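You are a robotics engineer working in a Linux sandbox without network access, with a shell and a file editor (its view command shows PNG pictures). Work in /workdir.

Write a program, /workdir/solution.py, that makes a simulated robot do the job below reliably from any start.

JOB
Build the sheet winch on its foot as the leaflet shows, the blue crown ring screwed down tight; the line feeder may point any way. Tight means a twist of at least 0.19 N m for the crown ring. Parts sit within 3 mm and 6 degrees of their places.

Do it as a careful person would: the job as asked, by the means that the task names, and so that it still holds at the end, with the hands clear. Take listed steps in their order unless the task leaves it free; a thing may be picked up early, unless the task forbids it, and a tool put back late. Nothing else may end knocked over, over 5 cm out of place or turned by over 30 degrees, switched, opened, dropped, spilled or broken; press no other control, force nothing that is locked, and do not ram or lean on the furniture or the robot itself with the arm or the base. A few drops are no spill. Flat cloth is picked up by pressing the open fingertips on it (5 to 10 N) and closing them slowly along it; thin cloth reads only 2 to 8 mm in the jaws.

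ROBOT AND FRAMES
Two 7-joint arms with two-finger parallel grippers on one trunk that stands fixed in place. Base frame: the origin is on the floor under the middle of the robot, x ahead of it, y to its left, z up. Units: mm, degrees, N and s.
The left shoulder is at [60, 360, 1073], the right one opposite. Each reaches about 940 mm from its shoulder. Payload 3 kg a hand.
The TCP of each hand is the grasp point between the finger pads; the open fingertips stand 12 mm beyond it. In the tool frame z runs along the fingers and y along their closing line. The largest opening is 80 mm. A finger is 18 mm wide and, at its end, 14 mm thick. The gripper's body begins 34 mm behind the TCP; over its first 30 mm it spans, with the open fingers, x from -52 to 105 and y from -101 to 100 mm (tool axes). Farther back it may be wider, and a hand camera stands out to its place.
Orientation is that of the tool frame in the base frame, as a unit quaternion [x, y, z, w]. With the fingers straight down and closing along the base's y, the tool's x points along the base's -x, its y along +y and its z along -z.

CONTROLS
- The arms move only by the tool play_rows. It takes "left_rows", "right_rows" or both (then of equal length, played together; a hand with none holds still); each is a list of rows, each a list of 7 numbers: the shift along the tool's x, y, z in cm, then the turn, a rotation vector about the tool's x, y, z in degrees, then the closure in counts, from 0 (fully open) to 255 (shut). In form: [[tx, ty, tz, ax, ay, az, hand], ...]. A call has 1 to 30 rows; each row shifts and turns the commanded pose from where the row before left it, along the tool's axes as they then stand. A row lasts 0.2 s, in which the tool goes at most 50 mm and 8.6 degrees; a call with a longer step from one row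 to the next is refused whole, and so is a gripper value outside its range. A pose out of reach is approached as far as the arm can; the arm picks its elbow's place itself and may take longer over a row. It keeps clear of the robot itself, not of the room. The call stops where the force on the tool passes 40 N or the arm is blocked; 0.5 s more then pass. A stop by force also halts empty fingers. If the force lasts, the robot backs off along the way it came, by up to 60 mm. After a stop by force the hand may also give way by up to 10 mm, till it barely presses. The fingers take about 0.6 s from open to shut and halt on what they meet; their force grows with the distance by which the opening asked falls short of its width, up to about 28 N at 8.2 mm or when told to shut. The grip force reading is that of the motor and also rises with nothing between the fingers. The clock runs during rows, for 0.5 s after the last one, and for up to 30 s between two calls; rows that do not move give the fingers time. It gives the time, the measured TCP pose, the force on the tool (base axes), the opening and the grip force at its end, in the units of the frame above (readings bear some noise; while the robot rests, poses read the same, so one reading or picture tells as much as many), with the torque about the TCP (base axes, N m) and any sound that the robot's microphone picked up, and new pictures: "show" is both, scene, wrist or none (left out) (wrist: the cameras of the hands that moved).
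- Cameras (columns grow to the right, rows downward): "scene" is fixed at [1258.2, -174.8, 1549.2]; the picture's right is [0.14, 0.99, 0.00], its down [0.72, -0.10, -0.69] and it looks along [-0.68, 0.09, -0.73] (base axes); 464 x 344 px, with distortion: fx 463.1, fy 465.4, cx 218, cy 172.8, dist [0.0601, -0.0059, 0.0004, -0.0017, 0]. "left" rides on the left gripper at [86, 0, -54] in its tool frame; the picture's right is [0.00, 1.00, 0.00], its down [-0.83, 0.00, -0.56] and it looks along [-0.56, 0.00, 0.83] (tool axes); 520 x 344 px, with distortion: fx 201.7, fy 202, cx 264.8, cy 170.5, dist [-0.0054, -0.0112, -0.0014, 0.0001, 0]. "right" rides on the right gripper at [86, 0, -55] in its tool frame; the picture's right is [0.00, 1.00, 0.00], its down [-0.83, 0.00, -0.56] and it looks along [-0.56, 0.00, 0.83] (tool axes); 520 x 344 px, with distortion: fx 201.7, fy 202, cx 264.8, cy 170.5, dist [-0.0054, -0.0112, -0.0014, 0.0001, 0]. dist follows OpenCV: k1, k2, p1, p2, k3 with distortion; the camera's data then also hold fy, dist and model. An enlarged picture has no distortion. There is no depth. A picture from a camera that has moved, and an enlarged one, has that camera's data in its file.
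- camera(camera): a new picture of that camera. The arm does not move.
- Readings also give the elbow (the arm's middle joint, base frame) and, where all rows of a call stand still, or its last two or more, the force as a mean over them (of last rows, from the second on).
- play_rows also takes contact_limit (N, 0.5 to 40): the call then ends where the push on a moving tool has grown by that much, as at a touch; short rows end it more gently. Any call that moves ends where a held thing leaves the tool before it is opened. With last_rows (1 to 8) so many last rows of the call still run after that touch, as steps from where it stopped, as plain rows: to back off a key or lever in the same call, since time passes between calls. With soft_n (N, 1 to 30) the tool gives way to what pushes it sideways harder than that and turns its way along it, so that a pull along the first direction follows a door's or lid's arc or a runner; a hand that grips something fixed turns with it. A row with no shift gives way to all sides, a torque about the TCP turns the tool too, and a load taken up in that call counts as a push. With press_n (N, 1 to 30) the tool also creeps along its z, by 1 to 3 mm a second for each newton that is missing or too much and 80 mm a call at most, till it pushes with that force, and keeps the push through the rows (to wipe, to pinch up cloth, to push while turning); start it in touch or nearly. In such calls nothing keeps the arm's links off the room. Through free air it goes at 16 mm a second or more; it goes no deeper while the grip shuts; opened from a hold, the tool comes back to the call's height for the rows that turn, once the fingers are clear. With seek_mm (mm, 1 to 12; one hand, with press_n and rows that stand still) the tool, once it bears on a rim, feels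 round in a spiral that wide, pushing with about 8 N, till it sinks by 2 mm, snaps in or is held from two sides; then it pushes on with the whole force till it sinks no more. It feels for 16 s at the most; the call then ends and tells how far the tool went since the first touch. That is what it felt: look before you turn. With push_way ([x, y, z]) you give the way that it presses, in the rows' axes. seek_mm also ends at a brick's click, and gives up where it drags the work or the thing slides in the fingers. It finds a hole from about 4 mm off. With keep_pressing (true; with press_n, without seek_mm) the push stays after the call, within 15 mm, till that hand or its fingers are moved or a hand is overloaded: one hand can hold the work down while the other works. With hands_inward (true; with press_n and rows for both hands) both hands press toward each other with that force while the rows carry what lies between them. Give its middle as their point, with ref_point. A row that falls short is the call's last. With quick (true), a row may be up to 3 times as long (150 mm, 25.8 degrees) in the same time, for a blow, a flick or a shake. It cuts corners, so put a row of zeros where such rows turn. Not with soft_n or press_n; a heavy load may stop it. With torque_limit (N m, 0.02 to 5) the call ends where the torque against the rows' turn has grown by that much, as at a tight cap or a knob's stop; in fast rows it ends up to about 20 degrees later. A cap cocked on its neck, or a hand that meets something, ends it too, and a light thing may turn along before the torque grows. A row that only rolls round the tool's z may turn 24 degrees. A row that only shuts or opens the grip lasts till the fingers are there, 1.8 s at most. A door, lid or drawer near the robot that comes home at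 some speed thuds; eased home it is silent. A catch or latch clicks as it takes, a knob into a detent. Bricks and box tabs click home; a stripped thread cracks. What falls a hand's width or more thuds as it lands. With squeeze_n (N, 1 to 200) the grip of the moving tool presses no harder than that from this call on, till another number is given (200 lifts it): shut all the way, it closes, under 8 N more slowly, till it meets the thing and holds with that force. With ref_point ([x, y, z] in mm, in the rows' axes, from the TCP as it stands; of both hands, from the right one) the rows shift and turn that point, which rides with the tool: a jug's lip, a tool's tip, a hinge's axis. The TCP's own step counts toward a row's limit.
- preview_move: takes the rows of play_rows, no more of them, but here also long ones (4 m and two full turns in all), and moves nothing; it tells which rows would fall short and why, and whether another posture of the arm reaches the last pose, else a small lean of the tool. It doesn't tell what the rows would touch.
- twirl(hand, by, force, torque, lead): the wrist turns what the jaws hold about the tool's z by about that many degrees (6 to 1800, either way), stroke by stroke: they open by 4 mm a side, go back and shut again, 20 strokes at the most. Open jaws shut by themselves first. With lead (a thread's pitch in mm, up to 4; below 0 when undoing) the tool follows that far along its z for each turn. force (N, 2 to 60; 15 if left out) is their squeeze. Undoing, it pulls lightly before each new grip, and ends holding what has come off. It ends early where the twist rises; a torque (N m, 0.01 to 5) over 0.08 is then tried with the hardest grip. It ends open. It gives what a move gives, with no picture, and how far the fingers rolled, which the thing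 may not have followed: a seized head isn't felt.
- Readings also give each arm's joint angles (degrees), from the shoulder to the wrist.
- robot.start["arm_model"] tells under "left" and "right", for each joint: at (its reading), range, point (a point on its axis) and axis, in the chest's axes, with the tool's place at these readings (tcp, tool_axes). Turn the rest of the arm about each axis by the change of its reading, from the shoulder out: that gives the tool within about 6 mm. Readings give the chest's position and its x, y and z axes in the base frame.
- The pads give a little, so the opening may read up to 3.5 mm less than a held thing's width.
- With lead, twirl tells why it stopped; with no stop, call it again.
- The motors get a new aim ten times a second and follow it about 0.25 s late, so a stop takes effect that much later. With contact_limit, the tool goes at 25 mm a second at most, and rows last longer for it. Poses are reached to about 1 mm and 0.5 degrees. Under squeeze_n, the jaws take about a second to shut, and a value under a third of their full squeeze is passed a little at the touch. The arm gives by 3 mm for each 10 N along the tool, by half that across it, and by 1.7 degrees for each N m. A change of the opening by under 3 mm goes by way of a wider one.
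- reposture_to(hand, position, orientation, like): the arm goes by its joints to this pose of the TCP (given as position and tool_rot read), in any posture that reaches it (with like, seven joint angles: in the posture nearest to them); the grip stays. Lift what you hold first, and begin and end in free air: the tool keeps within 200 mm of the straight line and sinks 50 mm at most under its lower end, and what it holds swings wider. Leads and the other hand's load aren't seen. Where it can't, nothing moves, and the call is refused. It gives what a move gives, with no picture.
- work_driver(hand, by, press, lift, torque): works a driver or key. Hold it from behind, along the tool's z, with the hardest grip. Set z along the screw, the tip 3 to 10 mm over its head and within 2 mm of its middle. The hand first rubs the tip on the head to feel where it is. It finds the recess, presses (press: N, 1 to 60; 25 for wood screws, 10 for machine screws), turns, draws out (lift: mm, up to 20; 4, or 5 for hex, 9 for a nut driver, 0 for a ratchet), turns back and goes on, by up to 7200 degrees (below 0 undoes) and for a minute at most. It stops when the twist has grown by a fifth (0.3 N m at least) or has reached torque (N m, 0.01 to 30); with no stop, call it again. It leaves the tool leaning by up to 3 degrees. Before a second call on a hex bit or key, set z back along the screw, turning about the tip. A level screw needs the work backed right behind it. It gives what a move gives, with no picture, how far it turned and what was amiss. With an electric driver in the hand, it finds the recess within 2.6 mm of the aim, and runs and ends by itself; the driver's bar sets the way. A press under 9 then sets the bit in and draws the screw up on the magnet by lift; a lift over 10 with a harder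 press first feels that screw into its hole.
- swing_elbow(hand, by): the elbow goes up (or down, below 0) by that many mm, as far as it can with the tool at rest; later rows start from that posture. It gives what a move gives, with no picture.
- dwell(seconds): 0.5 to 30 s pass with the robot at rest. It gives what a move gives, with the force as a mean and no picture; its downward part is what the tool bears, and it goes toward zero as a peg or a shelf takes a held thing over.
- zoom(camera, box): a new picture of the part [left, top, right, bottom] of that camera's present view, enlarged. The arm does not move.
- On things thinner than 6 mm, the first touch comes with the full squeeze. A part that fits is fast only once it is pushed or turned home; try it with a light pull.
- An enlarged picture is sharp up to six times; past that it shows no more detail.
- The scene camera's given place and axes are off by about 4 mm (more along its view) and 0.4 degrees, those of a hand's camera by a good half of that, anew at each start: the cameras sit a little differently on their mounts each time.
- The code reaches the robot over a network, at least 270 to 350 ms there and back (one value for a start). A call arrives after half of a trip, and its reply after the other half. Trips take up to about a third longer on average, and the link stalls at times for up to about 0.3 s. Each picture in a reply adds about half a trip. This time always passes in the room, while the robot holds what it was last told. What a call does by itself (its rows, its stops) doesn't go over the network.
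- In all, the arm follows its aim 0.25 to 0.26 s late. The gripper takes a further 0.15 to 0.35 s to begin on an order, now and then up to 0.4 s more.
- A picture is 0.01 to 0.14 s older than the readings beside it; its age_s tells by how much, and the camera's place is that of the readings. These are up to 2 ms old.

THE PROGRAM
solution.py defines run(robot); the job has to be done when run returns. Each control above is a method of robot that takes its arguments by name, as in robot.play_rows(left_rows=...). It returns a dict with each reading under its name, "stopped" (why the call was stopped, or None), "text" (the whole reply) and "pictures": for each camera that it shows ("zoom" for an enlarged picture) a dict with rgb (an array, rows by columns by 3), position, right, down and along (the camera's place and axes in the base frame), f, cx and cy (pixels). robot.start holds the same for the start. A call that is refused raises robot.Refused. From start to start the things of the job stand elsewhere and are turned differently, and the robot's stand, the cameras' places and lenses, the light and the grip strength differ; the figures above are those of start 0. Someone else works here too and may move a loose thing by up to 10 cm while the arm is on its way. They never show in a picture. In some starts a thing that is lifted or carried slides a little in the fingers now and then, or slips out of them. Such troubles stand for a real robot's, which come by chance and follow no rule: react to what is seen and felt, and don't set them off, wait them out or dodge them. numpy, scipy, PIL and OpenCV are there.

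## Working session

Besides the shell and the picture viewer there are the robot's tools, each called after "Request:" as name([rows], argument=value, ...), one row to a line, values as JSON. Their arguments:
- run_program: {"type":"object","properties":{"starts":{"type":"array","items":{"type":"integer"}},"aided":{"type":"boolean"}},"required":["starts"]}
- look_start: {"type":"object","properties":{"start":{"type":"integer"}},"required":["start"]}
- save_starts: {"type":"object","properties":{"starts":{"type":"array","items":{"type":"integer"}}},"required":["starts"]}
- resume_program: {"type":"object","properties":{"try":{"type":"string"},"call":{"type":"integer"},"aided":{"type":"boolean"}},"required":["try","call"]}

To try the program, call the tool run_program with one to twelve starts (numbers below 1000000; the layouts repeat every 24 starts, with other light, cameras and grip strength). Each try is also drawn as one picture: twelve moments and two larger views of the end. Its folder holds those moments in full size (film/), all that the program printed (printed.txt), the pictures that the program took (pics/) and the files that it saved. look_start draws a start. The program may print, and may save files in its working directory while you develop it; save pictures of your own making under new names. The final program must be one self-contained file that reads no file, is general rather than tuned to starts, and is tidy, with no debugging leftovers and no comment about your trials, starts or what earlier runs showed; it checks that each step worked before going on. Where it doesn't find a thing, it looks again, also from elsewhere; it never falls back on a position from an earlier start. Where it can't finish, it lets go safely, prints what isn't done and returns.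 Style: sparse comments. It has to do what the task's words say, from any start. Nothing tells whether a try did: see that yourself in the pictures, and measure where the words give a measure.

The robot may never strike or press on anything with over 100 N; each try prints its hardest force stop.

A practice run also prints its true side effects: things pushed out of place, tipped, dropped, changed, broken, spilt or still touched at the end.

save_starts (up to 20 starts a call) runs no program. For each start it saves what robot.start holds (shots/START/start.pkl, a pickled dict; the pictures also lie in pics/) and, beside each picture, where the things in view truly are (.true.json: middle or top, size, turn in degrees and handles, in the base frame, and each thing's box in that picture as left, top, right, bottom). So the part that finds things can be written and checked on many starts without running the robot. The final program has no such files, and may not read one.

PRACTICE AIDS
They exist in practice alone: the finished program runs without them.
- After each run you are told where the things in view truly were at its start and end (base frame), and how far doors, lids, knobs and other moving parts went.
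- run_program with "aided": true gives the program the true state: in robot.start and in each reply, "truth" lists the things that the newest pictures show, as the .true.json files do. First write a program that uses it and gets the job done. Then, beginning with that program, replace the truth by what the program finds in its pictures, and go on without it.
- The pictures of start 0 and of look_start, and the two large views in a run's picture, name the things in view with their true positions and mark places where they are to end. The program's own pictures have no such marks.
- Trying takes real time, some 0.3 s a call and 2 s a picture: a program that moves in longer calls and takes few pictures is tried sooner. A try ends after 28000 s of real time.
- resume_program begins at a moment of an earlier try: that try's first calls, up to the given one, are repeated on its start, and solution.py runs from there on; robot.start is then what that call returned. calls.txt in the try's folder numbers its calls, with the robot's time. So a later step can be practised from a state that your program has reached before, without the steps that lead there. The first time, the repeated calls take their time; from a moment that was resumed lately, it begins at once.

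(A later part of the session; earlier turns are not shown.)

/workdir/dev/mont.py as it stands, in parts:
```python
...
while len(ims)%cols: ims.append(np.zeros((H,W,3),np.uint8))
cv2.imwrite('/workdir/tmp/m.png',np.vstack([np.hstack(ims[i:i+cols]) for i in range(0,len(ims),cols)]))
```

Request:
run_program(starts=[0,2,3,4,6,10,11,13,15,16,17,19], aided=true)

```text
start 0: the program ran to its end; ended at 78 s after 47 calls; force stops 0; side effects: none; picture: runs/012_start0/film.png
truly, at the start (base frame, mm): gear pin middle [819.0, -148.0, 738.0], turned 82.0 degrees; winch gear middle [428.0, -4.0, 732.0], turned -59.0 degrees; roller cage middle [288.0, 198.0, 736.0], turned 133.0 degrees; gear pin middle [401.0, 102.0, 738.0], turned 89.0 degrees; winch gear middle [322.0, 94.0, 732.0], turned -146.0 degrees; roller cage middle [320.0, -34.0, 736.0], turned -68.0 degrees; thrust ring middle [471.0, 174.0, 729.0], turned -103.0 degrees; bearing spacer middle [406.0, -77.0, 730.0], turned -17.0 degrees; winch drum middle [819.0, 156.0, 765.0], turned -10.0 degrees; tailing jaw middle [816.0, -36.0, 739.0], turned 164.0 degrees; line feeder middle [614.0, -164.0, 730.0], turned -171.0 degrees; drive shaft middle [620.0, -110.0, 799.0], turned 0.0 degrees; crown ring middle [771.0, -125.0, 734.0], turned -4.0 degrees; leaflet middle [528.0, 355.0, 858.0], turned 3.0 degrees; winch parts block middle [610.0, -110.0, 748.0], turned 0.0 degrees
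truly, at the end (base frame, mm): gear pin middle [819.0, -148.0, 738.0], turned 82.0 degrees; winch gear middle [428.0, -4.0, 732.0], turned -59.0 degrees; roller cage middle [288.0, 198.0, 736.0], turned 133.0 degrees; gear pin middle [401.0, 102.0, 738.0], turned 89.0 degrees; winch gear middle [322.0, 94.0, 732.0], turned -146.0 degrees; roller cage middle [320.0, -34.0, 736.0], turned -68.0 degrees; thrust ring middle [471.0, 174.0, 729.0], turned -103.0 degrees; bearing spacer middle [406.0, -77.0, 730.0], turned -17.0 degrees; winch drum middle [819.0, 156.0, 765.0], turned -10.0 degrees; tailing jaw middle [816.0, -36.0, 739.0], turned 164.0 degrees; line feeder middle [614.0, -164.0, 730.0], turned -171.0 degrees; drive shaft middle [620.0, -110.0, 799.0], turned 0.0 degrees; crown ring middle [771.0, -125.0, 734.0], turned -4.0 degrees; leaflet middle [528.0, 355.0, 858.0], turned 3.0 degrees

start 2: the program ran to its end; ended at 83 s after 47 calls; force stops 0; side effects: none; picture: runs/012_start2/film.png
truly, at the start (base frame, mm): gear pin middle [729.0, -44.0, 738.0], turned -132.0 degrees; winch gear middle [448.0, 65.0, 732.0], turned 173.0 degrees; roller cage middle [365.0, -25.0, 736.0], turned -167.0 degrees; gear pin middle [595.0, -69.0, 738.0], turned 73.0 degrees; winch gear middle [404.0, 235.0, 732.0], turned 92.0 degrees; roller cage middle [444.0, -23.0, 736.0], turned -59.0 degrees; thrust ring middle [488.0, 183.0, 729.0], turned -139.0 degrees; bearing spacer middle [322.0, 229.0, 730.0], turned 58.0 degrees; winch drum middle [797.0, 138.0, 765.0], turned -55.0 degrees; tailing jaw middle [828.0, -31.0, 739.0], turned -29.0 degrees; line feeder middle [339.0, -107.0, 730.0], turned -79.0 degrees; drive shaft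 middle [620.0, -110.0, 799.0], turned 0.0 degrees; crown ring middle [847.0, -132.0, 734.0], turned 78.0 degrees; leaflet middle [658.0, 374.0, 858.0], turned -1.0 degrees; winch parts block middle [610.0, -110.0, 748.0], turned 0.0 degrees
truly, at the end (base frame, mm): gear pin middle [729.0, -44.0, 738.0], turned -132.0 degrees; winch gear middle [448.0, 65.0, 732.0], turned 173.0 degrees; roller cage middle [365.0, -25.0, 736.0], turned -167.0 degrees; gear pin middle [595.0, -69.0, 738.0], turned 73.0 degrees; winch gear middle [404.0, 235.0, 732.0], turned 92.0 degrees; roller cage middle [444.0, -23.0, 736.0], turned -59.0 degrees; thrust ring middle [488.0, 183.0, 729.0], turned -139.0 degrees; bearing spacer middle [322.0, 229.0, 730.0], turned 58.0 degrees; winch drum middle [797.0, 138.0, 765.0], turned -55.0 degrees; tailing jaw middle [828.0, -31.0, 739.0], turned -29.0 degrees; line feeder middle [339.0, -107.0, 730.0], turned -79.0 degrees; drive shaft middle [620.0, -110.0, 799.0], turned 0.0 degrees; crown ring middle [847.0, -132.0, 734.0], turned 78.0 degrees

start 3: the program ran to its end; ended at 76 s after 47 calls; force stops 0; side effects: none; picture: runs/012_start3/film.png
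truly, at the start (base frame, mm): gear pin middle [649.0, 140.0, 738.0], turned -52.0 degrees; winch gear middle [340.0, -150.0, 732.0], turned -172.0 degrees; roller cage middle [536.0, 200.0, 736.0], turned 167.0 degrees; gear pin middle [781.0, -131.0, 738.0], turned -35.0 degrees; winch gear middle [424.0, 170.0, 732.0], turned 172.0 degrees; roller cage middle [398.0, -72.0, 736.0], turned 2.0 degrees; thrust ring middle [370.0, 22.0, 729.0], turned -16.0 degrees; bearing spacer middle [463.0, -25.0, 730.0], turned 64.0 degrees; winch drum middle [805.0, 143.0, 765.0], turned -114.0 degrees; tailing jaw middle [804.0, -11.0, 739.0], turned -10.0 degrees; line feeder middle [440.0, 96.0, 730.0], turned -85.0 degrees; drive shaft middle [633.0, -128.0, 799.0], turned 9.0 degrees; crown ring middle [860.0, -132.0, 734.0], turned 110.0 degrees; leaflet middle [620.0, 351.0, 858.0], turned 3.0 degrees; winch parts block middle [623.0, -130.0, 748.0], turned 9.0 degrees
truly, at the end (base frame, mm): gear pin middle [649.0, 140.0, 738.0], turned -52.0 degrees; winch gear middle [340.0, -150.0, 732.0], turned -172.0 degrees; roller cage middle [536.0, 200.0, 736.0], turned 167.0 degrees; gear pin middle [781.0, -131.0, 738.0], turned -35.0 degrees; winch gear middle [424.0, 170.0, 732.0], turned 172.0 degrees; roller cage middle [398.0, -72.0, 736.0], turned 2.0 degrees; thrust ring middle [370.0, 22.0, 729.0], turned -16.0 degrees; bearing spacer middle [463.0, -25.0, 730.0], turned 64.0 degrees; winch drum middle [805.0, 143.0, 765.0], turned -114.0 degrees; tailing jaw middle [804.0, -11.0, 739.0], turned -10.0 degrees; line feeder middle [440.0, 96.0, 730.0], turned -85.0 degrees; drive shaft middle [633.0, -128.0, 799.0], turned 9.0 degrees; crown ring middle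 [860.0, -132.0, 734.0], turned 110.0 degrees

start 4: the program ran to its end; ended at 78 s after 47 calls; force stops 0; side effects: none; picture: runs/012_start4/film.png
truly, at the start (base frame, mm): gear pin middle [408.0, 48.0, 738.0], turned 178.0 degrees; winch gear middle [329.0, 90.0, 732.0], turned -40.0 degrees; roller cage middle [427.0, -29.0, 736.0], turned -172.0 degrees; gear pin middle [481.0, -12.0, 738.0], turned 117.0 degrees; winch gear middle [436.0, -125.0, 732.0], turned -100.0 degrees; roller cage middle [457.0, 174.0, 736.0], turned 97.0 degrees; thrust ring middle [543.0, 208.0, 729.0], turned 177.0 degrees; bearing spacer middle [467.0, 51.0, 730.0], turned 119.0 degrees; winch drum middle [812.0, 133.0, 765.0], turned -19.0 degrees; tailing jaw middle [791.0, -123.0, 739.0], turned 4.0 degrees; line feeder middle [643.0, 215.0, 730.0], turned -89.0 degrees; drive shaft middle [614.0, -109.0, 799.0], turned 0.0 degrees; crown ring middle [828.0, -22.0, 734.0], turned 11.0 degrees; leaflet middle [676.0, 367.0, 858.0], turned -2.0 degrees; winch parts block middle [604.0, -109.0, 748.0], turned 0.0 degrees
truly, at the end (base frame, mm): gear pin middle [408.0, 48.0, 738.0], turned 178.0 degrees; winch gear middle [329.0, 90.0, 732.0], turned -40.0 degrees; roller cage middle [427.0, -29.0, 736.0], turned -172.0 degrees; gear pin middle [481.0, -12.0, 738.0], turned 117.0 degrees; winch gear middle [436.0, -125.0, 732.0], turned -100.0 degrees; roller cage middle [457.0, 174.0, 736.0], turned 97.0 degrees; thrust ring middle [543.0, 208.0, 729.0], turned 177.0 degrees; bearing spacer middle [467.0, 51.0, 730.0], turned 119.0 degrees; winch drum middle [812.0, 133.0, 765.0], turned -19.0 degrees; tailing jaw middle [791.0,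 -123.0, 739.0], turned 4.0 degrees; line feeder middle [643.0, 215.0, 730.0], turned -89.0 degrees; drive shaft middle [614.0, -109.0, 799.0], turned 0.0 degrees; crown ring middle [828.0, -22.0, 734.0], turned 11.0 degrees

start 6: the program ran to its end; ended at 77 s after 45 calls; force stops 0; side effects: none; picture: runs/012_start6/film.png
truly, at the start (base frame, mm): gear pin middle [474.0, 86.0, 738.0], turned 65.0 degrees; winch gear middle [394.0, 23.0, 732.0], turned 53.0 degrees; roller cage middle [497.0, -64.0, 736.0], turned -176.0 degrees; gear pin middle [339.0, 37.0, 738.0], turned 169.0 degrees; winch gear middle [371.0, 104.0, 732.0], turned -60.0 degrees; roller cage middle [387.0, 261.0, 736.0], turned -59.0 degrees; thrust ring middle [536.0, 284.0, 729.0], turned 178.0 degrees; bearing spacer middle [478.0, 135.0, 730.0], turned -104.0 degrees; winch drum middle [812.0, 236.0, 765.0], turned -78.0 degrees; tailing jaw middle [755.0, -9.0, 739.0], turned 21.0 degrees; line feeder middle [545.0, 264.0, 732.0], turned 14.0 degrees; drive shaft middle [571.0, 17.0, 799.0], turned 0.0 degrees; crown ring middle [846.0, -30.0, 734.0], turned -84.0 degrees; leaflet middle [606.0, 439.0, 858.0], turned -4.0 degrees; winch parts block middle [561.0, 17.0, 748.0], turned 0.0 degrees
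truly, at the end (base frame, mm): gear pin middle [474.0, 86.0, 738.0], turned 65.0 degrees; winch gear middle [394.0, 23.0, 732.0], turned 53.0 degrees; roller cage middle [497.0, -64.0, 736.0], turned -176.0 degrees; gear pin middle [339.0, 37.0, 738.0], turned 169.0 degrees; winch gear middle [371.0, 104.0, 732.0], turned -60.0 degrees; roller cage middle [387.0, 261.0, 736.0], turned -59.0 degrees; thrust ring middle [536.0, 284.0, 729.0], turned 178.0 degrees; bearing spacer middle [478.0, 135.0, 730.0], turned -104.0 degrees; winch drum middle [812.0, 236.0, 765.0], turned -78.0 degrees; tailing jaw middle [755.0, -9.0, 739.0], turned 21.0 degrees; line feeder middle [545.0, 264.0, 732.0], turned 14.0 degrees; drive shaft middle [571.0, 17.0, 799.0], turned 0.0 degrees; crown ring middle [846.0, -30.0, 734.0], turned -84.0 degrees

start 10: the program ran to its end; ended at 79 s after 43 calls; force stops 0; side effects: none; picture: runs/012_start10/film.png
truly, at the start (base frame, mm): gear pin middle [577.0, -159.0, 738.0], turned -140.0 degrees; winch gear middle [583.0, 164.0, 732.0], turned 86.0 degrees; roller cage middle [775.0, 166.0, 736.0], turned -52.0 degrees; gear pin middle [590.0, 300.0, 738.0], turned 105.0 degrees; winch gear middle [652.0, 247.0, 732.0], turned 41.0 degrees; roller cage middle [779.0, 264.0, 736.0], turned 80.0 degrees; thrust ring middle [873.0, 177.0, 729.0], turned 2.0 degrees; bearing spacer middle [886.0, 103.0, 730.0], turned -55.0 degrees; winch drum middle [822.0, -210.0, 765.0], turned 17.0 degrees; tailing jaw middle [650.0, -177.0, 739.0], turned -93.0 degrees; line feeder middle [572.0, -310.0, 730.0], turned 63.0 degrees; drive shaft middle [600.0, -14.0, 799.0], turned -95.0 degrees; crown ring middle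 [549.0, -246.0, 734.0], turned 103.0 degrees; pump housing middle [702.0, -385.0, 753.0], turned -90.0 degrees; housing nut middle [590.0, -490.0, 739.0], turned -90.0 degrees; housing nut middle [590.0, -560.0, 739.0], turned -90.0 degrees
truly, at the end (base frame, mm): gear pin middle [577.0, -159.0, 738.0], turned -140.0 degrees; winch gear middle [583.0, 164.0, 732.0], turned 86.0 degrees; roller cage middle [775.0, 166.0, 736.0], turned -52.0 degrees; gear pin middle [590.0, 300.0, 738.0], turned 105.0 degrees; winch gear middle [652.0, 247.0, 732.0], turned 41.0 degrees; roller cage middle [779.0, 264.0, 736.0], turned 80.0 degrees; thrust ring middle [873.0, 177.0, 729.0], turned 2.0 degrees; bearing spacer middle [886.0, 103.0, 730.0], turned -55.0 degrees; winch drum middle [822.0, -210.0, 765.0], turned 17.0 degrees; tailing jaw middle [650.0, -177.0, 739.0], turned -93.0 degrees; line feeder middle [572.0, -310.0, 730.0], turned 63.0 degrees; drive shaft middle [600.0, -14.0, 799.0], turned -95.0 degrees; crown ring middle [549.0, -246.0, 734.0], turned 103.0 degrees

start 11: the program ran to its end; ended at 79 s after 47 calls; force stops 0; side effects: none; picture: runs/012_start11/film.png
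truly, at the start (base frame, mm): gear pin middle [444.0, -140.0, 738.0], turned 152.0 degrees; winch gear middle [361.0, -175.0, 732.0], turned 135.0 degrees; roller cage middle [429.0, 284.0, 736.0], turned 115.0 degrees; gear pin middle [586.0, -63.0, 738.0], turned 101.0 degrees; winch gear middle [366.0, -103.0, 732.0], turned 0.0 degrees; roller cage middle [331.0, 56.0, 736.0], turned -83.0 degrees; thrust ring middle [417.0, 163.0, 729.0], turned -158.0 degrees; bearing spacer middle [517.0, 167.0, 730.0], turned -159.0 degrees; winch drum middle [835.0, 73.0, 765.0], turned -6.0 degrees; tailing jaw middle [435.0, 13.0, 739.0], turned -115.0 degrees; line feeder middle [473.0, 141.0, 730.0], turned -53.0 degrees; drive shaft middle [625.0, -137.0, 799.0], turned -4.0 degrees; crown ring middle [813.0, -125.0, 734.0], turned 47.0 degrees; leaflet middle [695.0, 318.0, 858.0], turned -2.0 degrees; winch parts block middle [615.0, -136.0, 748.0], turned -4.0 degrees
truly, at the end (base frame, mm): gear pin middle [444.0, -140.0, 738.0], turned 152.0 degrees; winch gear middle [361.0, -175.0, 732.0], turned 135.0 degrees; roller cage middle [429.0, 284.0, 736.0], turned 115.0 degrees; gear pin middle [586.0, -63.0, 738.0], turned 101.0 degrees; winch gear middle [366.0, -103.0, 732.0], turned 0.0 degrees; roller cage middle [331.0, 56.0, 736.0], turned -83.0 degrees; thrust ring middle [417.0, 163.0, 729.0], turned -158.0 degrees; bearing spacer middle [517.0, 167.0, 730.0], turned -159.0 degrees; winch drum middle [835.0, 73.0, 765.0], turned -6.0 degrees; tailing jaw middle [435.0, 13.0, 739.0], turned -115.0 degrees; line feeder middle [473.0, 141.0, 730.0], turned -53.0 degrees; drive shaft middle [625.0, -137.0, 799.0], turned -4.0 degrees; crown ring middle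 [813.0, -125.0, 734.0], turned 47.0 degrees

start 13: the program ran to its end; ended at 78 s after 47 calls; force stops 0; side effects: none; picture: runs/012_start13/film.png
truly, at the start (base frame, mm): gear pin middle [317.0, -64.0, 738.0], turned 34.0 degrees; winch gear middle [366.0, 98.0, 732.0], turned -170.0 degrees; roller cage middle [442.0, -4.0, 736.0], turned 6.0 degrees; gear pin middle [471.0, 38.0, 738.0], turned -1.0 degrees; winch gear middle [375.0, -135.0, 732.0], turned 142.0 degrees; roller cage middle [445.0, 90.0, 736.0], turned -50.0 degrees; thrust ring middle [531.0, 195.0, 729.0], turned 145.0 degrees; bearing spacer middle [341.0, 180.0, 730.0], turned 107.0 degrees; winch drum middle [815.0, 118.0, 765.0], turned 105.0 degrees; tailing jaw middle [797.0, -42.0, 739.0], turned -85.0 degrees; line feeder middle [464.0, -104.0, 739.0], turned 159.0 degrees; drive shaft middle [558.0, -116.0, 799.0], turned -17.0 degrees; crown ring middle [881.0, -132.0, 734.0], turned 53.0 degrees; leaflet middle [501.0, 369.0, 858.0], turned -1.0 degrees; winch parts block middle [549.0, -113.0, 748.0], turned -17.0 degrees
truly, at the end (base frame, mm): gear pin middle [317.0, -64.0, 738.0], turned 34.0 degrees; winch gear middle [366.0, 98.0, 732.0], turned -170.0 degrees; roller cage middle [442.0, -4.0, 736.0], turned 6.0 degrees; gear pin middle [471.0, 38.0, 738.0], turned -1.0 degrees; winch gear middle [375.0, -135.0, 732.0], turned 142.0 degrees; roller cage middle [445.0, 90.0, 736.0], turned -50.0 degrees; thrust ring middle [531.0, 195.0, 729.0], turned 145.0 degrees; bearing spacer middle [341.0, 180.0, 730.0], turned 107.0 degrees; winch drum middle [815.0, 118.0, 765.0], turned 105.0 degrees; tailing jaw middle [797.0, -42.0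, 739.0], turned -85.0 degrees; line feeder middle [464.0, -104.0, 739.0], turned 159.0 degrees; drive shaft middle [558.0, -116.0, 799.0], turned -17.0 degrees; crown ring middle [881.0, -132.0, 734.0], turned 53.0 degrees; leaflet middle [501.0, 369.0, 858.0], turned -1.0 degrees

start 15: the program ran to its end; ended at 70 s after 43 calls; force stops 0; side effects: none; picture: runs/012_start15/film.png
truly, at the start (base frame, mm): gear pin middle [751.0, -142.0, 738.0], turned 22.0 degrees; winch gear middle [567.0, 163.0, 732.0], turned -127.0 degrees; roller cage middle [714.0, 131.0, 736.0], turned 117.0 degrees; gear pin middle [829.0, -143.0, 738.0], turned 98.0 degrees; winch gear middle [616.0, 259.0, 732.0], turned -60.0 degrees; roller cage middle [690.0, 275.0, 736.0], turned -42.0 degrees; thrust ring middle [787.0, 182.0, 729.0], turned 75.0 degrees; bearing spacer middle [880.0, 157.0, 730.0], turned 82.0 degrees; winch drum middle [842.0, -236.0, 765.0], turned -82.0 degrees; tailing jaw middle [673.0, -256.0, 739.0], turned 3.0 degrees; line feeder middle [833.0, 52.0, 736.0], turned 50.0 degrees; drive shaft middle [593.0, -3.0, 799.0], turned -90.0 degrees; crown ring middle [581.0, -244.0, 734.0], turned -64.0 degrees; pump housing middle [702.0, -385.0, 753.0], turned -90.0 degrees; housing nut middle [590.0, -490.0, 739.0], turned -90.0 degrees; winch parts block middle [593.0, 7.0, 748.0], turned -90.0 degrees
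truly, at the end (base frame, mm): gear pin middle [751.0, -142.0, 738.0], turned 22.0 degrees; winch gear middle [567.0, 163.0, 732.0], turned -127.0 degrees; roller cage middle [714.0, 131.0, 736.0], turned 117.0 degrees; gear pin middle [829.0, -143.0, 738.0], turned 98.0 degrees; winch gear middle [616.0, 259.0, 732.0], turned -60.0 degrees; roller cage middle [690.0, 275.0, 736.0], turned -42.0 degrees; thrust ring middle [787.0, 182.0, 729.0], turned 75.0 degrees; bearing spacer middle [880.0, 157.0, 730.0], turned 82.0 degrees; winch drum middle [842.0, -236.0, 765.0], turned -82.0 degrees; tailing jaw middle [673.0, -256.0, 739.0], turned 3.0 degrees; line feeder middle [833.0, 52.0, 736.0], turned 50.0 degrees; drive shaft middle [593.0, -3.0, 799.0], turned -90.0 degrees; crown ring middle [581.0, -244.0, 734.0], turned -64.0 degrees; leaflet middle [1023.0, 64.0, 858.0], turned -92.0 degrees; winch parts block middle [593.0, 7.0, 748.0], turned -90.0 degrees

start 16: the program ran to its end; ended at 78 s after 45 calls; force stops 0; side effects: none; picture: runs/012_start16/film.png
truly, at the start (base frame, mm): gear pin middle [586.0, 219.0, 738.0], turned 96.0 degrees; winch gear middle [461.0, 227.0, 732.0], turned 164.0 degrees; roller cage middle [366.0, 71.0, 736.0], turned -93.0 degrees; gear pin middle [729.0, 34.0, 738.0], turned -171.0 degrees; winch gear middle [466.0, 146.0, 732.0], turned -133.0 degrees; roller cage middle [374.0, -53.0, 736.0], turned -100.0 degrees; thrust ring middle [373.0, 191.0, 729.0], turned -105.0 degrees; bearing spacer middle [631.0, 240.0, 730.0], turned 170.0 degrees; winch drum middle [820.0, 79.0, 765.0], turned 2.0 degrees; tailing jaw middle [875.0, -79.0, 739.0], turned -174.0 degrees; line feeder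 middle [721.0, -68.0, 739.0], turned 128.0 degrees; drive shaft middle [607.0, -36.0, 799.0], turned 2.0 degrees; crown ring middle [761.0, -47.0, 734.0], turned -154.0 degrees; leaflet middle [657.0, 420.0, 858.0], turned -2.0 degrees; winch parts block middle [597.0, -36.0, 748.0], turned 2.0 degrees
truly, at the end (base frame, mm): gear pin middle [586.0, 219.0, 738.0], turned 96.0 degrees; winch gear middle [461.0, 227.0, 732.0], turned 164.0 degrees; roller cage middle [366.0, 71.0, 736.0], turned -93.0 degrees; gear pin middle [729.0, 34.0, 738.0], turned -171.0 degrees; winch gear middle [466.0, 146.0, 732.0], turned -133.0 degrees; roller cage middle [374.0, -53.0, 736.0], turned -100.0 degrees; thrust ring middle [373.0, 191.0, 729.0], turned -105.0 degrees; bearing spacer middle [631.0, 240.0, 730.0], turned 170.0 degrees; winch drum middle [820.0, 79.0, 765.0], turned 2.0 degrees; tailing jaw middle [875.0, -79.0, 739.0], turned -174.0 degrees; line feeder middle [721.0, -68.0, 739.0], turned 128.0 degrees; drive shaft middle [607.0, -36.0, 799.0], turned 2.0 degrees; crown ring middle [761.0, -47.0, 734.0], turned -154.0 degrees

start 17: the program ran to its end; ended at 79 s after 47 calls; force stops 0; side effects: none; picture: runs/012_start17/film.png
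truly, at the start (base frame, mm): gear pin middle [510.0, 103.0, 738.0], turned 175.0 degrees; winch gear middle [468.0, -44.0, 732.0], turned 178.0 degrees; roller cage middle [369.0, 154.0, 736.0], turned 132.0 degrees; gear pin middle [505.0, 33.0, 738.0], turned -82.0 degrees; winch gear middle [459.0, 34.0, 732.0], turned 167.0 degrees; roller cage middle [345.0, 53.0, 736.0], turned 44.0 degrees; thrust ring middle [607.0, 201.0, 729.0], turned -149.0 degrees; bearing spacer middle [489.0, 211.0, 730.0], turned 36.0 degrees; winch drum middle [809.0, 116.0, 765.0], turned 75.0 degrees; tailing jaw middle [854.0, -38.0, 739.0], turned -106.0 degrees; line feeder middle [603.0, -49.0, 744.0], turned -63.0 degrees; drive shaft middle [669.0, -100.0, 799.0], turned 12.0 degrees; crown ring middle [873.0, -135.0, 734.0], turned 144.0 degrees; leaflet middle [596.0, 367.0, 858.0], turned 1.0 degrees; winch parts block middle [659.0, -102.0, 748.0], turned 12.0 degrees
truly, at the end (base frame, mm): gear pin middle [510.0, 103.0, 738.0], turned 175.0 degrees; winch gear middle [468.0, -44.0, 732.0], turned 178.0 degrees; roller cage middle [369.0, 154.0, 736.0], turned 132.0 degrees; gear pin middle [505.0, 33.0, 738.0], turned -82.0 degrees; winch gear middle [459.0, 34.0, 732.0], turned 167.0 degrees; roller cage middle [345.0, 53.0, 736.0], turned 44.0 degrees; thrust ring middle [607.0, 201.0, 729.0], turned -149.0 degrees; bearing spacer middle [489.0, 211.0, 730.0], turned 36.0 degrees; winch drum middle [809.0, 116.0, 765.0], turned 75.0 degrees; tailing jaw middle [854.0, -38.0, 739.0], turned -106.0 degrees; line feeder middle [603.0, -49.0, 744.0], turned -63.0 degrees; drive shaft middle [669.0, -100.0, 799.0], turned 12.0 degrees; crown ring middle [873.0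, -135.0, 734.0], turned 144.0 degrees

start 19: the program ran to its end; ended at 75 s after 45 calls; force stops 0; side effects: none; picture: runs/012_start19/film.png
truly, at the start (base frame, mm): gear pin middle [326.0, 54.0, 738.0], turned 133.0 degrees; winch gear middle [390.0, 187.0, 732.0], turned 125.0 degrees; roller cage middle [627.0, 300.0, 736.0], turned 102.0 degrees; gear pin middle [317.0, 168.0, 738.0], turned 77.0 degrees; winch gear middle [441.0, 301.0, 732.0], turned -112.0 degrees; roller cage middle [411.0, 77.0, 736.0], turned -116.0 degrees; thrust ring middle [541.0, 318.0, 729.0], turned -157.0 degrees; bearing spacer middle [350.0, -63.0, 730.0], turned 61.0 degrees; winch drum middle [826.0, 237.0, 765.0], turned -69.0 degrees; tailing jaw middle [792.0, 81.0, 739.0], turned 23.0 degrees; line feeder middle [658.0, 139.0, 747.0], turned -64.0 degrees; drive shaft middle [542.0, 0.0, 799.0], turned 0.0 degrees; crown ring middle [823.0, -18.0, 734.0], turned 157.0 degrees; leaflet middle [574.0, 482.0, 858.0], turned 0.0 degrees; winch parts block middle [532.0, 0.0, 748.0], turned 0.0 degrees
truly, at the end (base frame, mm): gear pin middle [326.0, 54.0, 738.0], turned 133.0 degrees; winch gear middle [390.0, 187.0, 732.0], turned 125.0 degrees; roller cage middle [627.0, 300.0, 736.0], turned 102.0 degrees; gear pin middle [317.0, 168.0, 738.0], turned 77.0 degrees; winch gear middle [441.0, 301.0, 732.0], turned -112.0 degrees; roller cage middle [411.0, 77.0, 736.0], turned -116.0 degrees; thrust ring middle [541.0, 318.0, 729.0], turned -157.0 degrees; bearing spacer middle [350.0, -63.0, 730.0], turned 61.0 degrees; winch drum middle [826.0, 237.0, 765.0], turned -69.0 degrees; tailing jaw middle [792.0, 81.0, 739.0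], turned 23.0 degrees; line feeder middle [658.0, 139.0, 747.0], turned -64.0 degrees; drive shaft middle [542.0, 0.0, 799.0], turned 0.0 degrees; crown ring middle [823.0, -18.0, 734.0], turned 157.0 degrees
```

```bash
cd /workdir; cat > dev/data.py <<'EOF'
import pickle,glob,re,numpy as np,cv2
def logs():
    fs={int(re.search(r'start(\d+)',f).group(1)):f for f in sorted(glob.glob('/workdir/runs/01[123]_start*/log.pkl'))}
    return dict(sorted(fs.items()))
def load(s): return pickle.load(open(logs()[s],'rb'))
def montage(ims,cols,w,out='/workdir/tmp/m.png',labels=None):
    h=int(w*ims[0].shape[0]/ims[0].shape[1]); o=[]
    for i,im in enumerate(ims):
        k=min(w/im.shape[1],h/im.shape[0]); r=cv2.resize(np.ascontiguousarray(im[:,:,::-1]),(int(im.shape[1]*k),int(im.shape[0]*k)),interpolation=cv2.INTER_AREA if k<1 else cv2.INTER_CUBIC)
        c=np.zeros((h,w,3),np.uint8); c[:r.shape[0],:r.shape[1]]=r
        if labels: cv2.putText(c,str(labels[i]),(3,13),0,.45,(0,0,0),3); cv2.putText(c,str(labels[i]),(3,13),0,.45,(0,255,255),1)
        o.append(c)
    while len(o)%cols: o.append(o[0]*0)
    cv2.imwrite(out,np.vstack([np.hstack(o[i:i+cols]) for i in range(0,len(o),cols)]))
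EOF
cd dev; python3 -c "
from data import *
ims=[];lab=[]
for s in logs():
    L=load(s)
    if s in (5,9,6,13,15,16,17,19):
        for k in range(3):
            e=L['feeder'][min(k,len(L['feeder'])-1)]; ims.append(e['pic']['rgb']); lab.append(s)
montage(ims,6,320,labels=lab)
"
```

```text
(no output)
```

View /workdir/tmp/m.png

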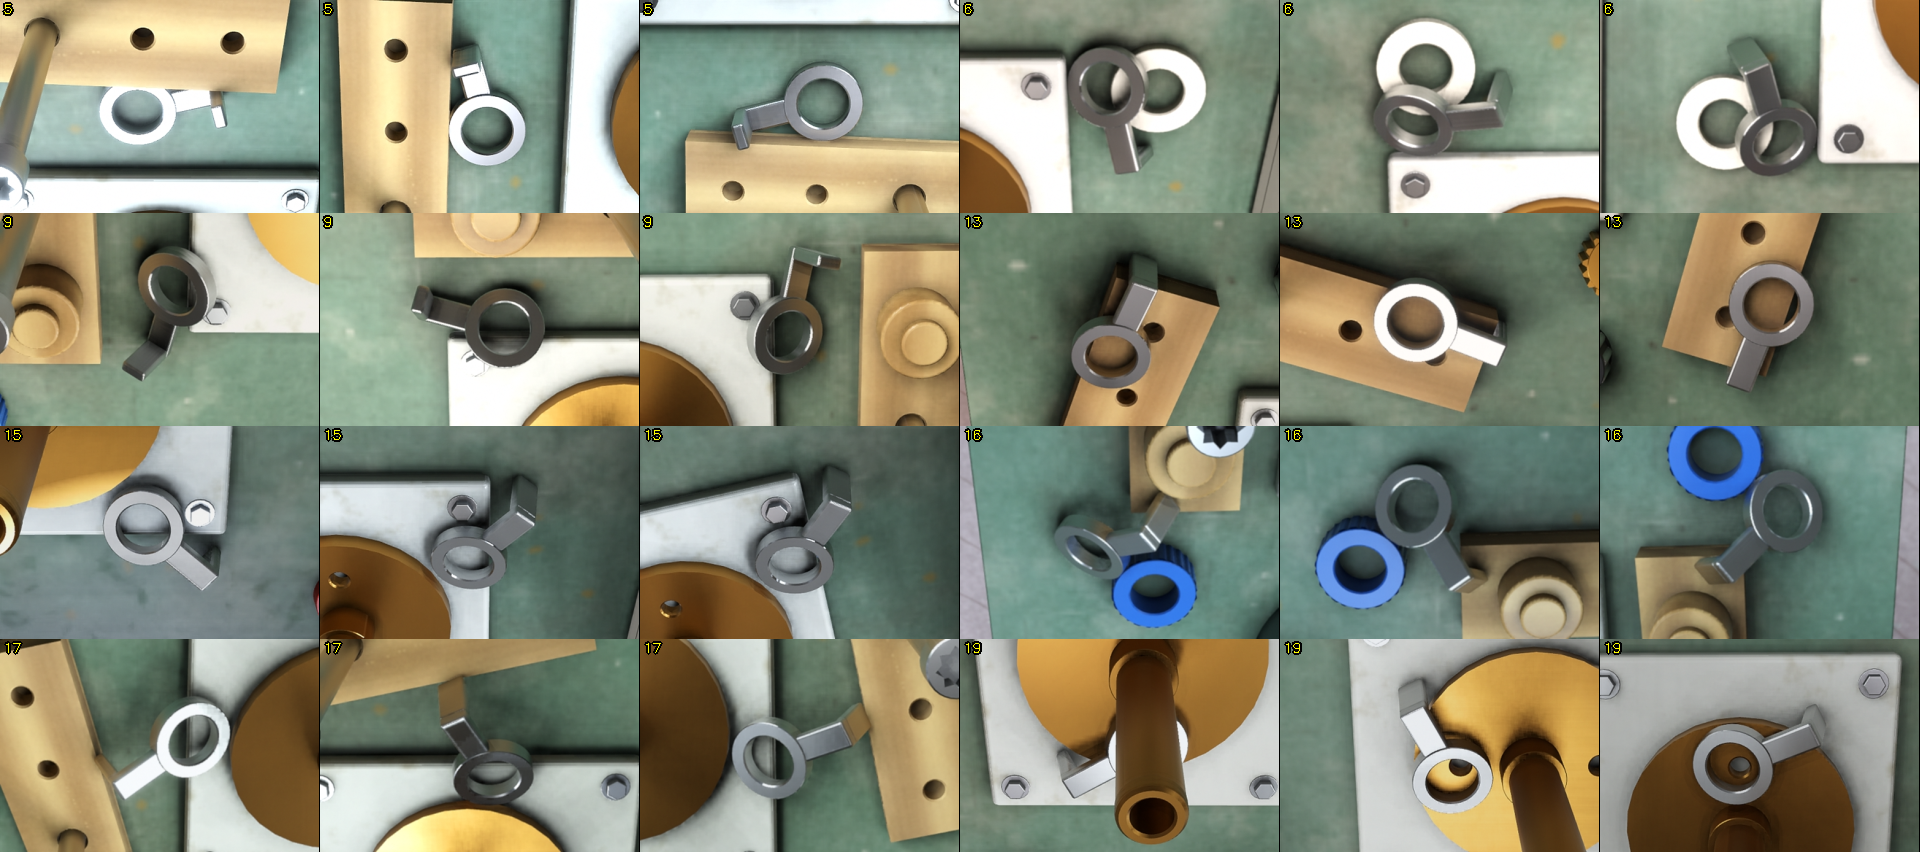

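```bash
cd /workdir
cd dev; cat > t3.py <<'EOF'
from data import *
import sys
def proj(pic,P):
    P=P-pic['position']; z=P@pic['along']
    return np.stack([pic['cx']+pic['f']*(P@pic['right'])/z,pic['cy']+pic['f']*(P@pic['down'])/z],-1)
X,Y=np.meshgrid(np.arange(220,1060,1.),np.arange(520,-460,-1.),indexing='ij'); X=X[::-1]
P=np.stack([X,Y,X*0+735],-1)
ims=[];lab=[]
for s in (0,15,11,16):
    L=load(s)
    for side in (0,1):
        o=np.zeros(P.shape,np.uint8)
        for e in L['survey'][side*8:side*8+8]:
            uv=proj(e['pic'],P).astype(np.float32); h,w=e['pic']['rgb'].shape[:2]
            ok=(uv[...,0]>0)&(uv[...,0]<w-1)&(uv[...,1]>0)&(uv[...,1]<h-1)
            if e is not None and abs(e['pose'][0,3]-715)<20: ok&=X>600
            o[ok]=cv2.remap(e['pic']['rgb'],uv[...,0],uv[...,1],cv2.INTER_LINEAR)[ok]
        ims.append(o); lab.append(s)
montage(ims,4,490,labels=lab)
EOF
python3 t3.py
```

```text
(no output)
```

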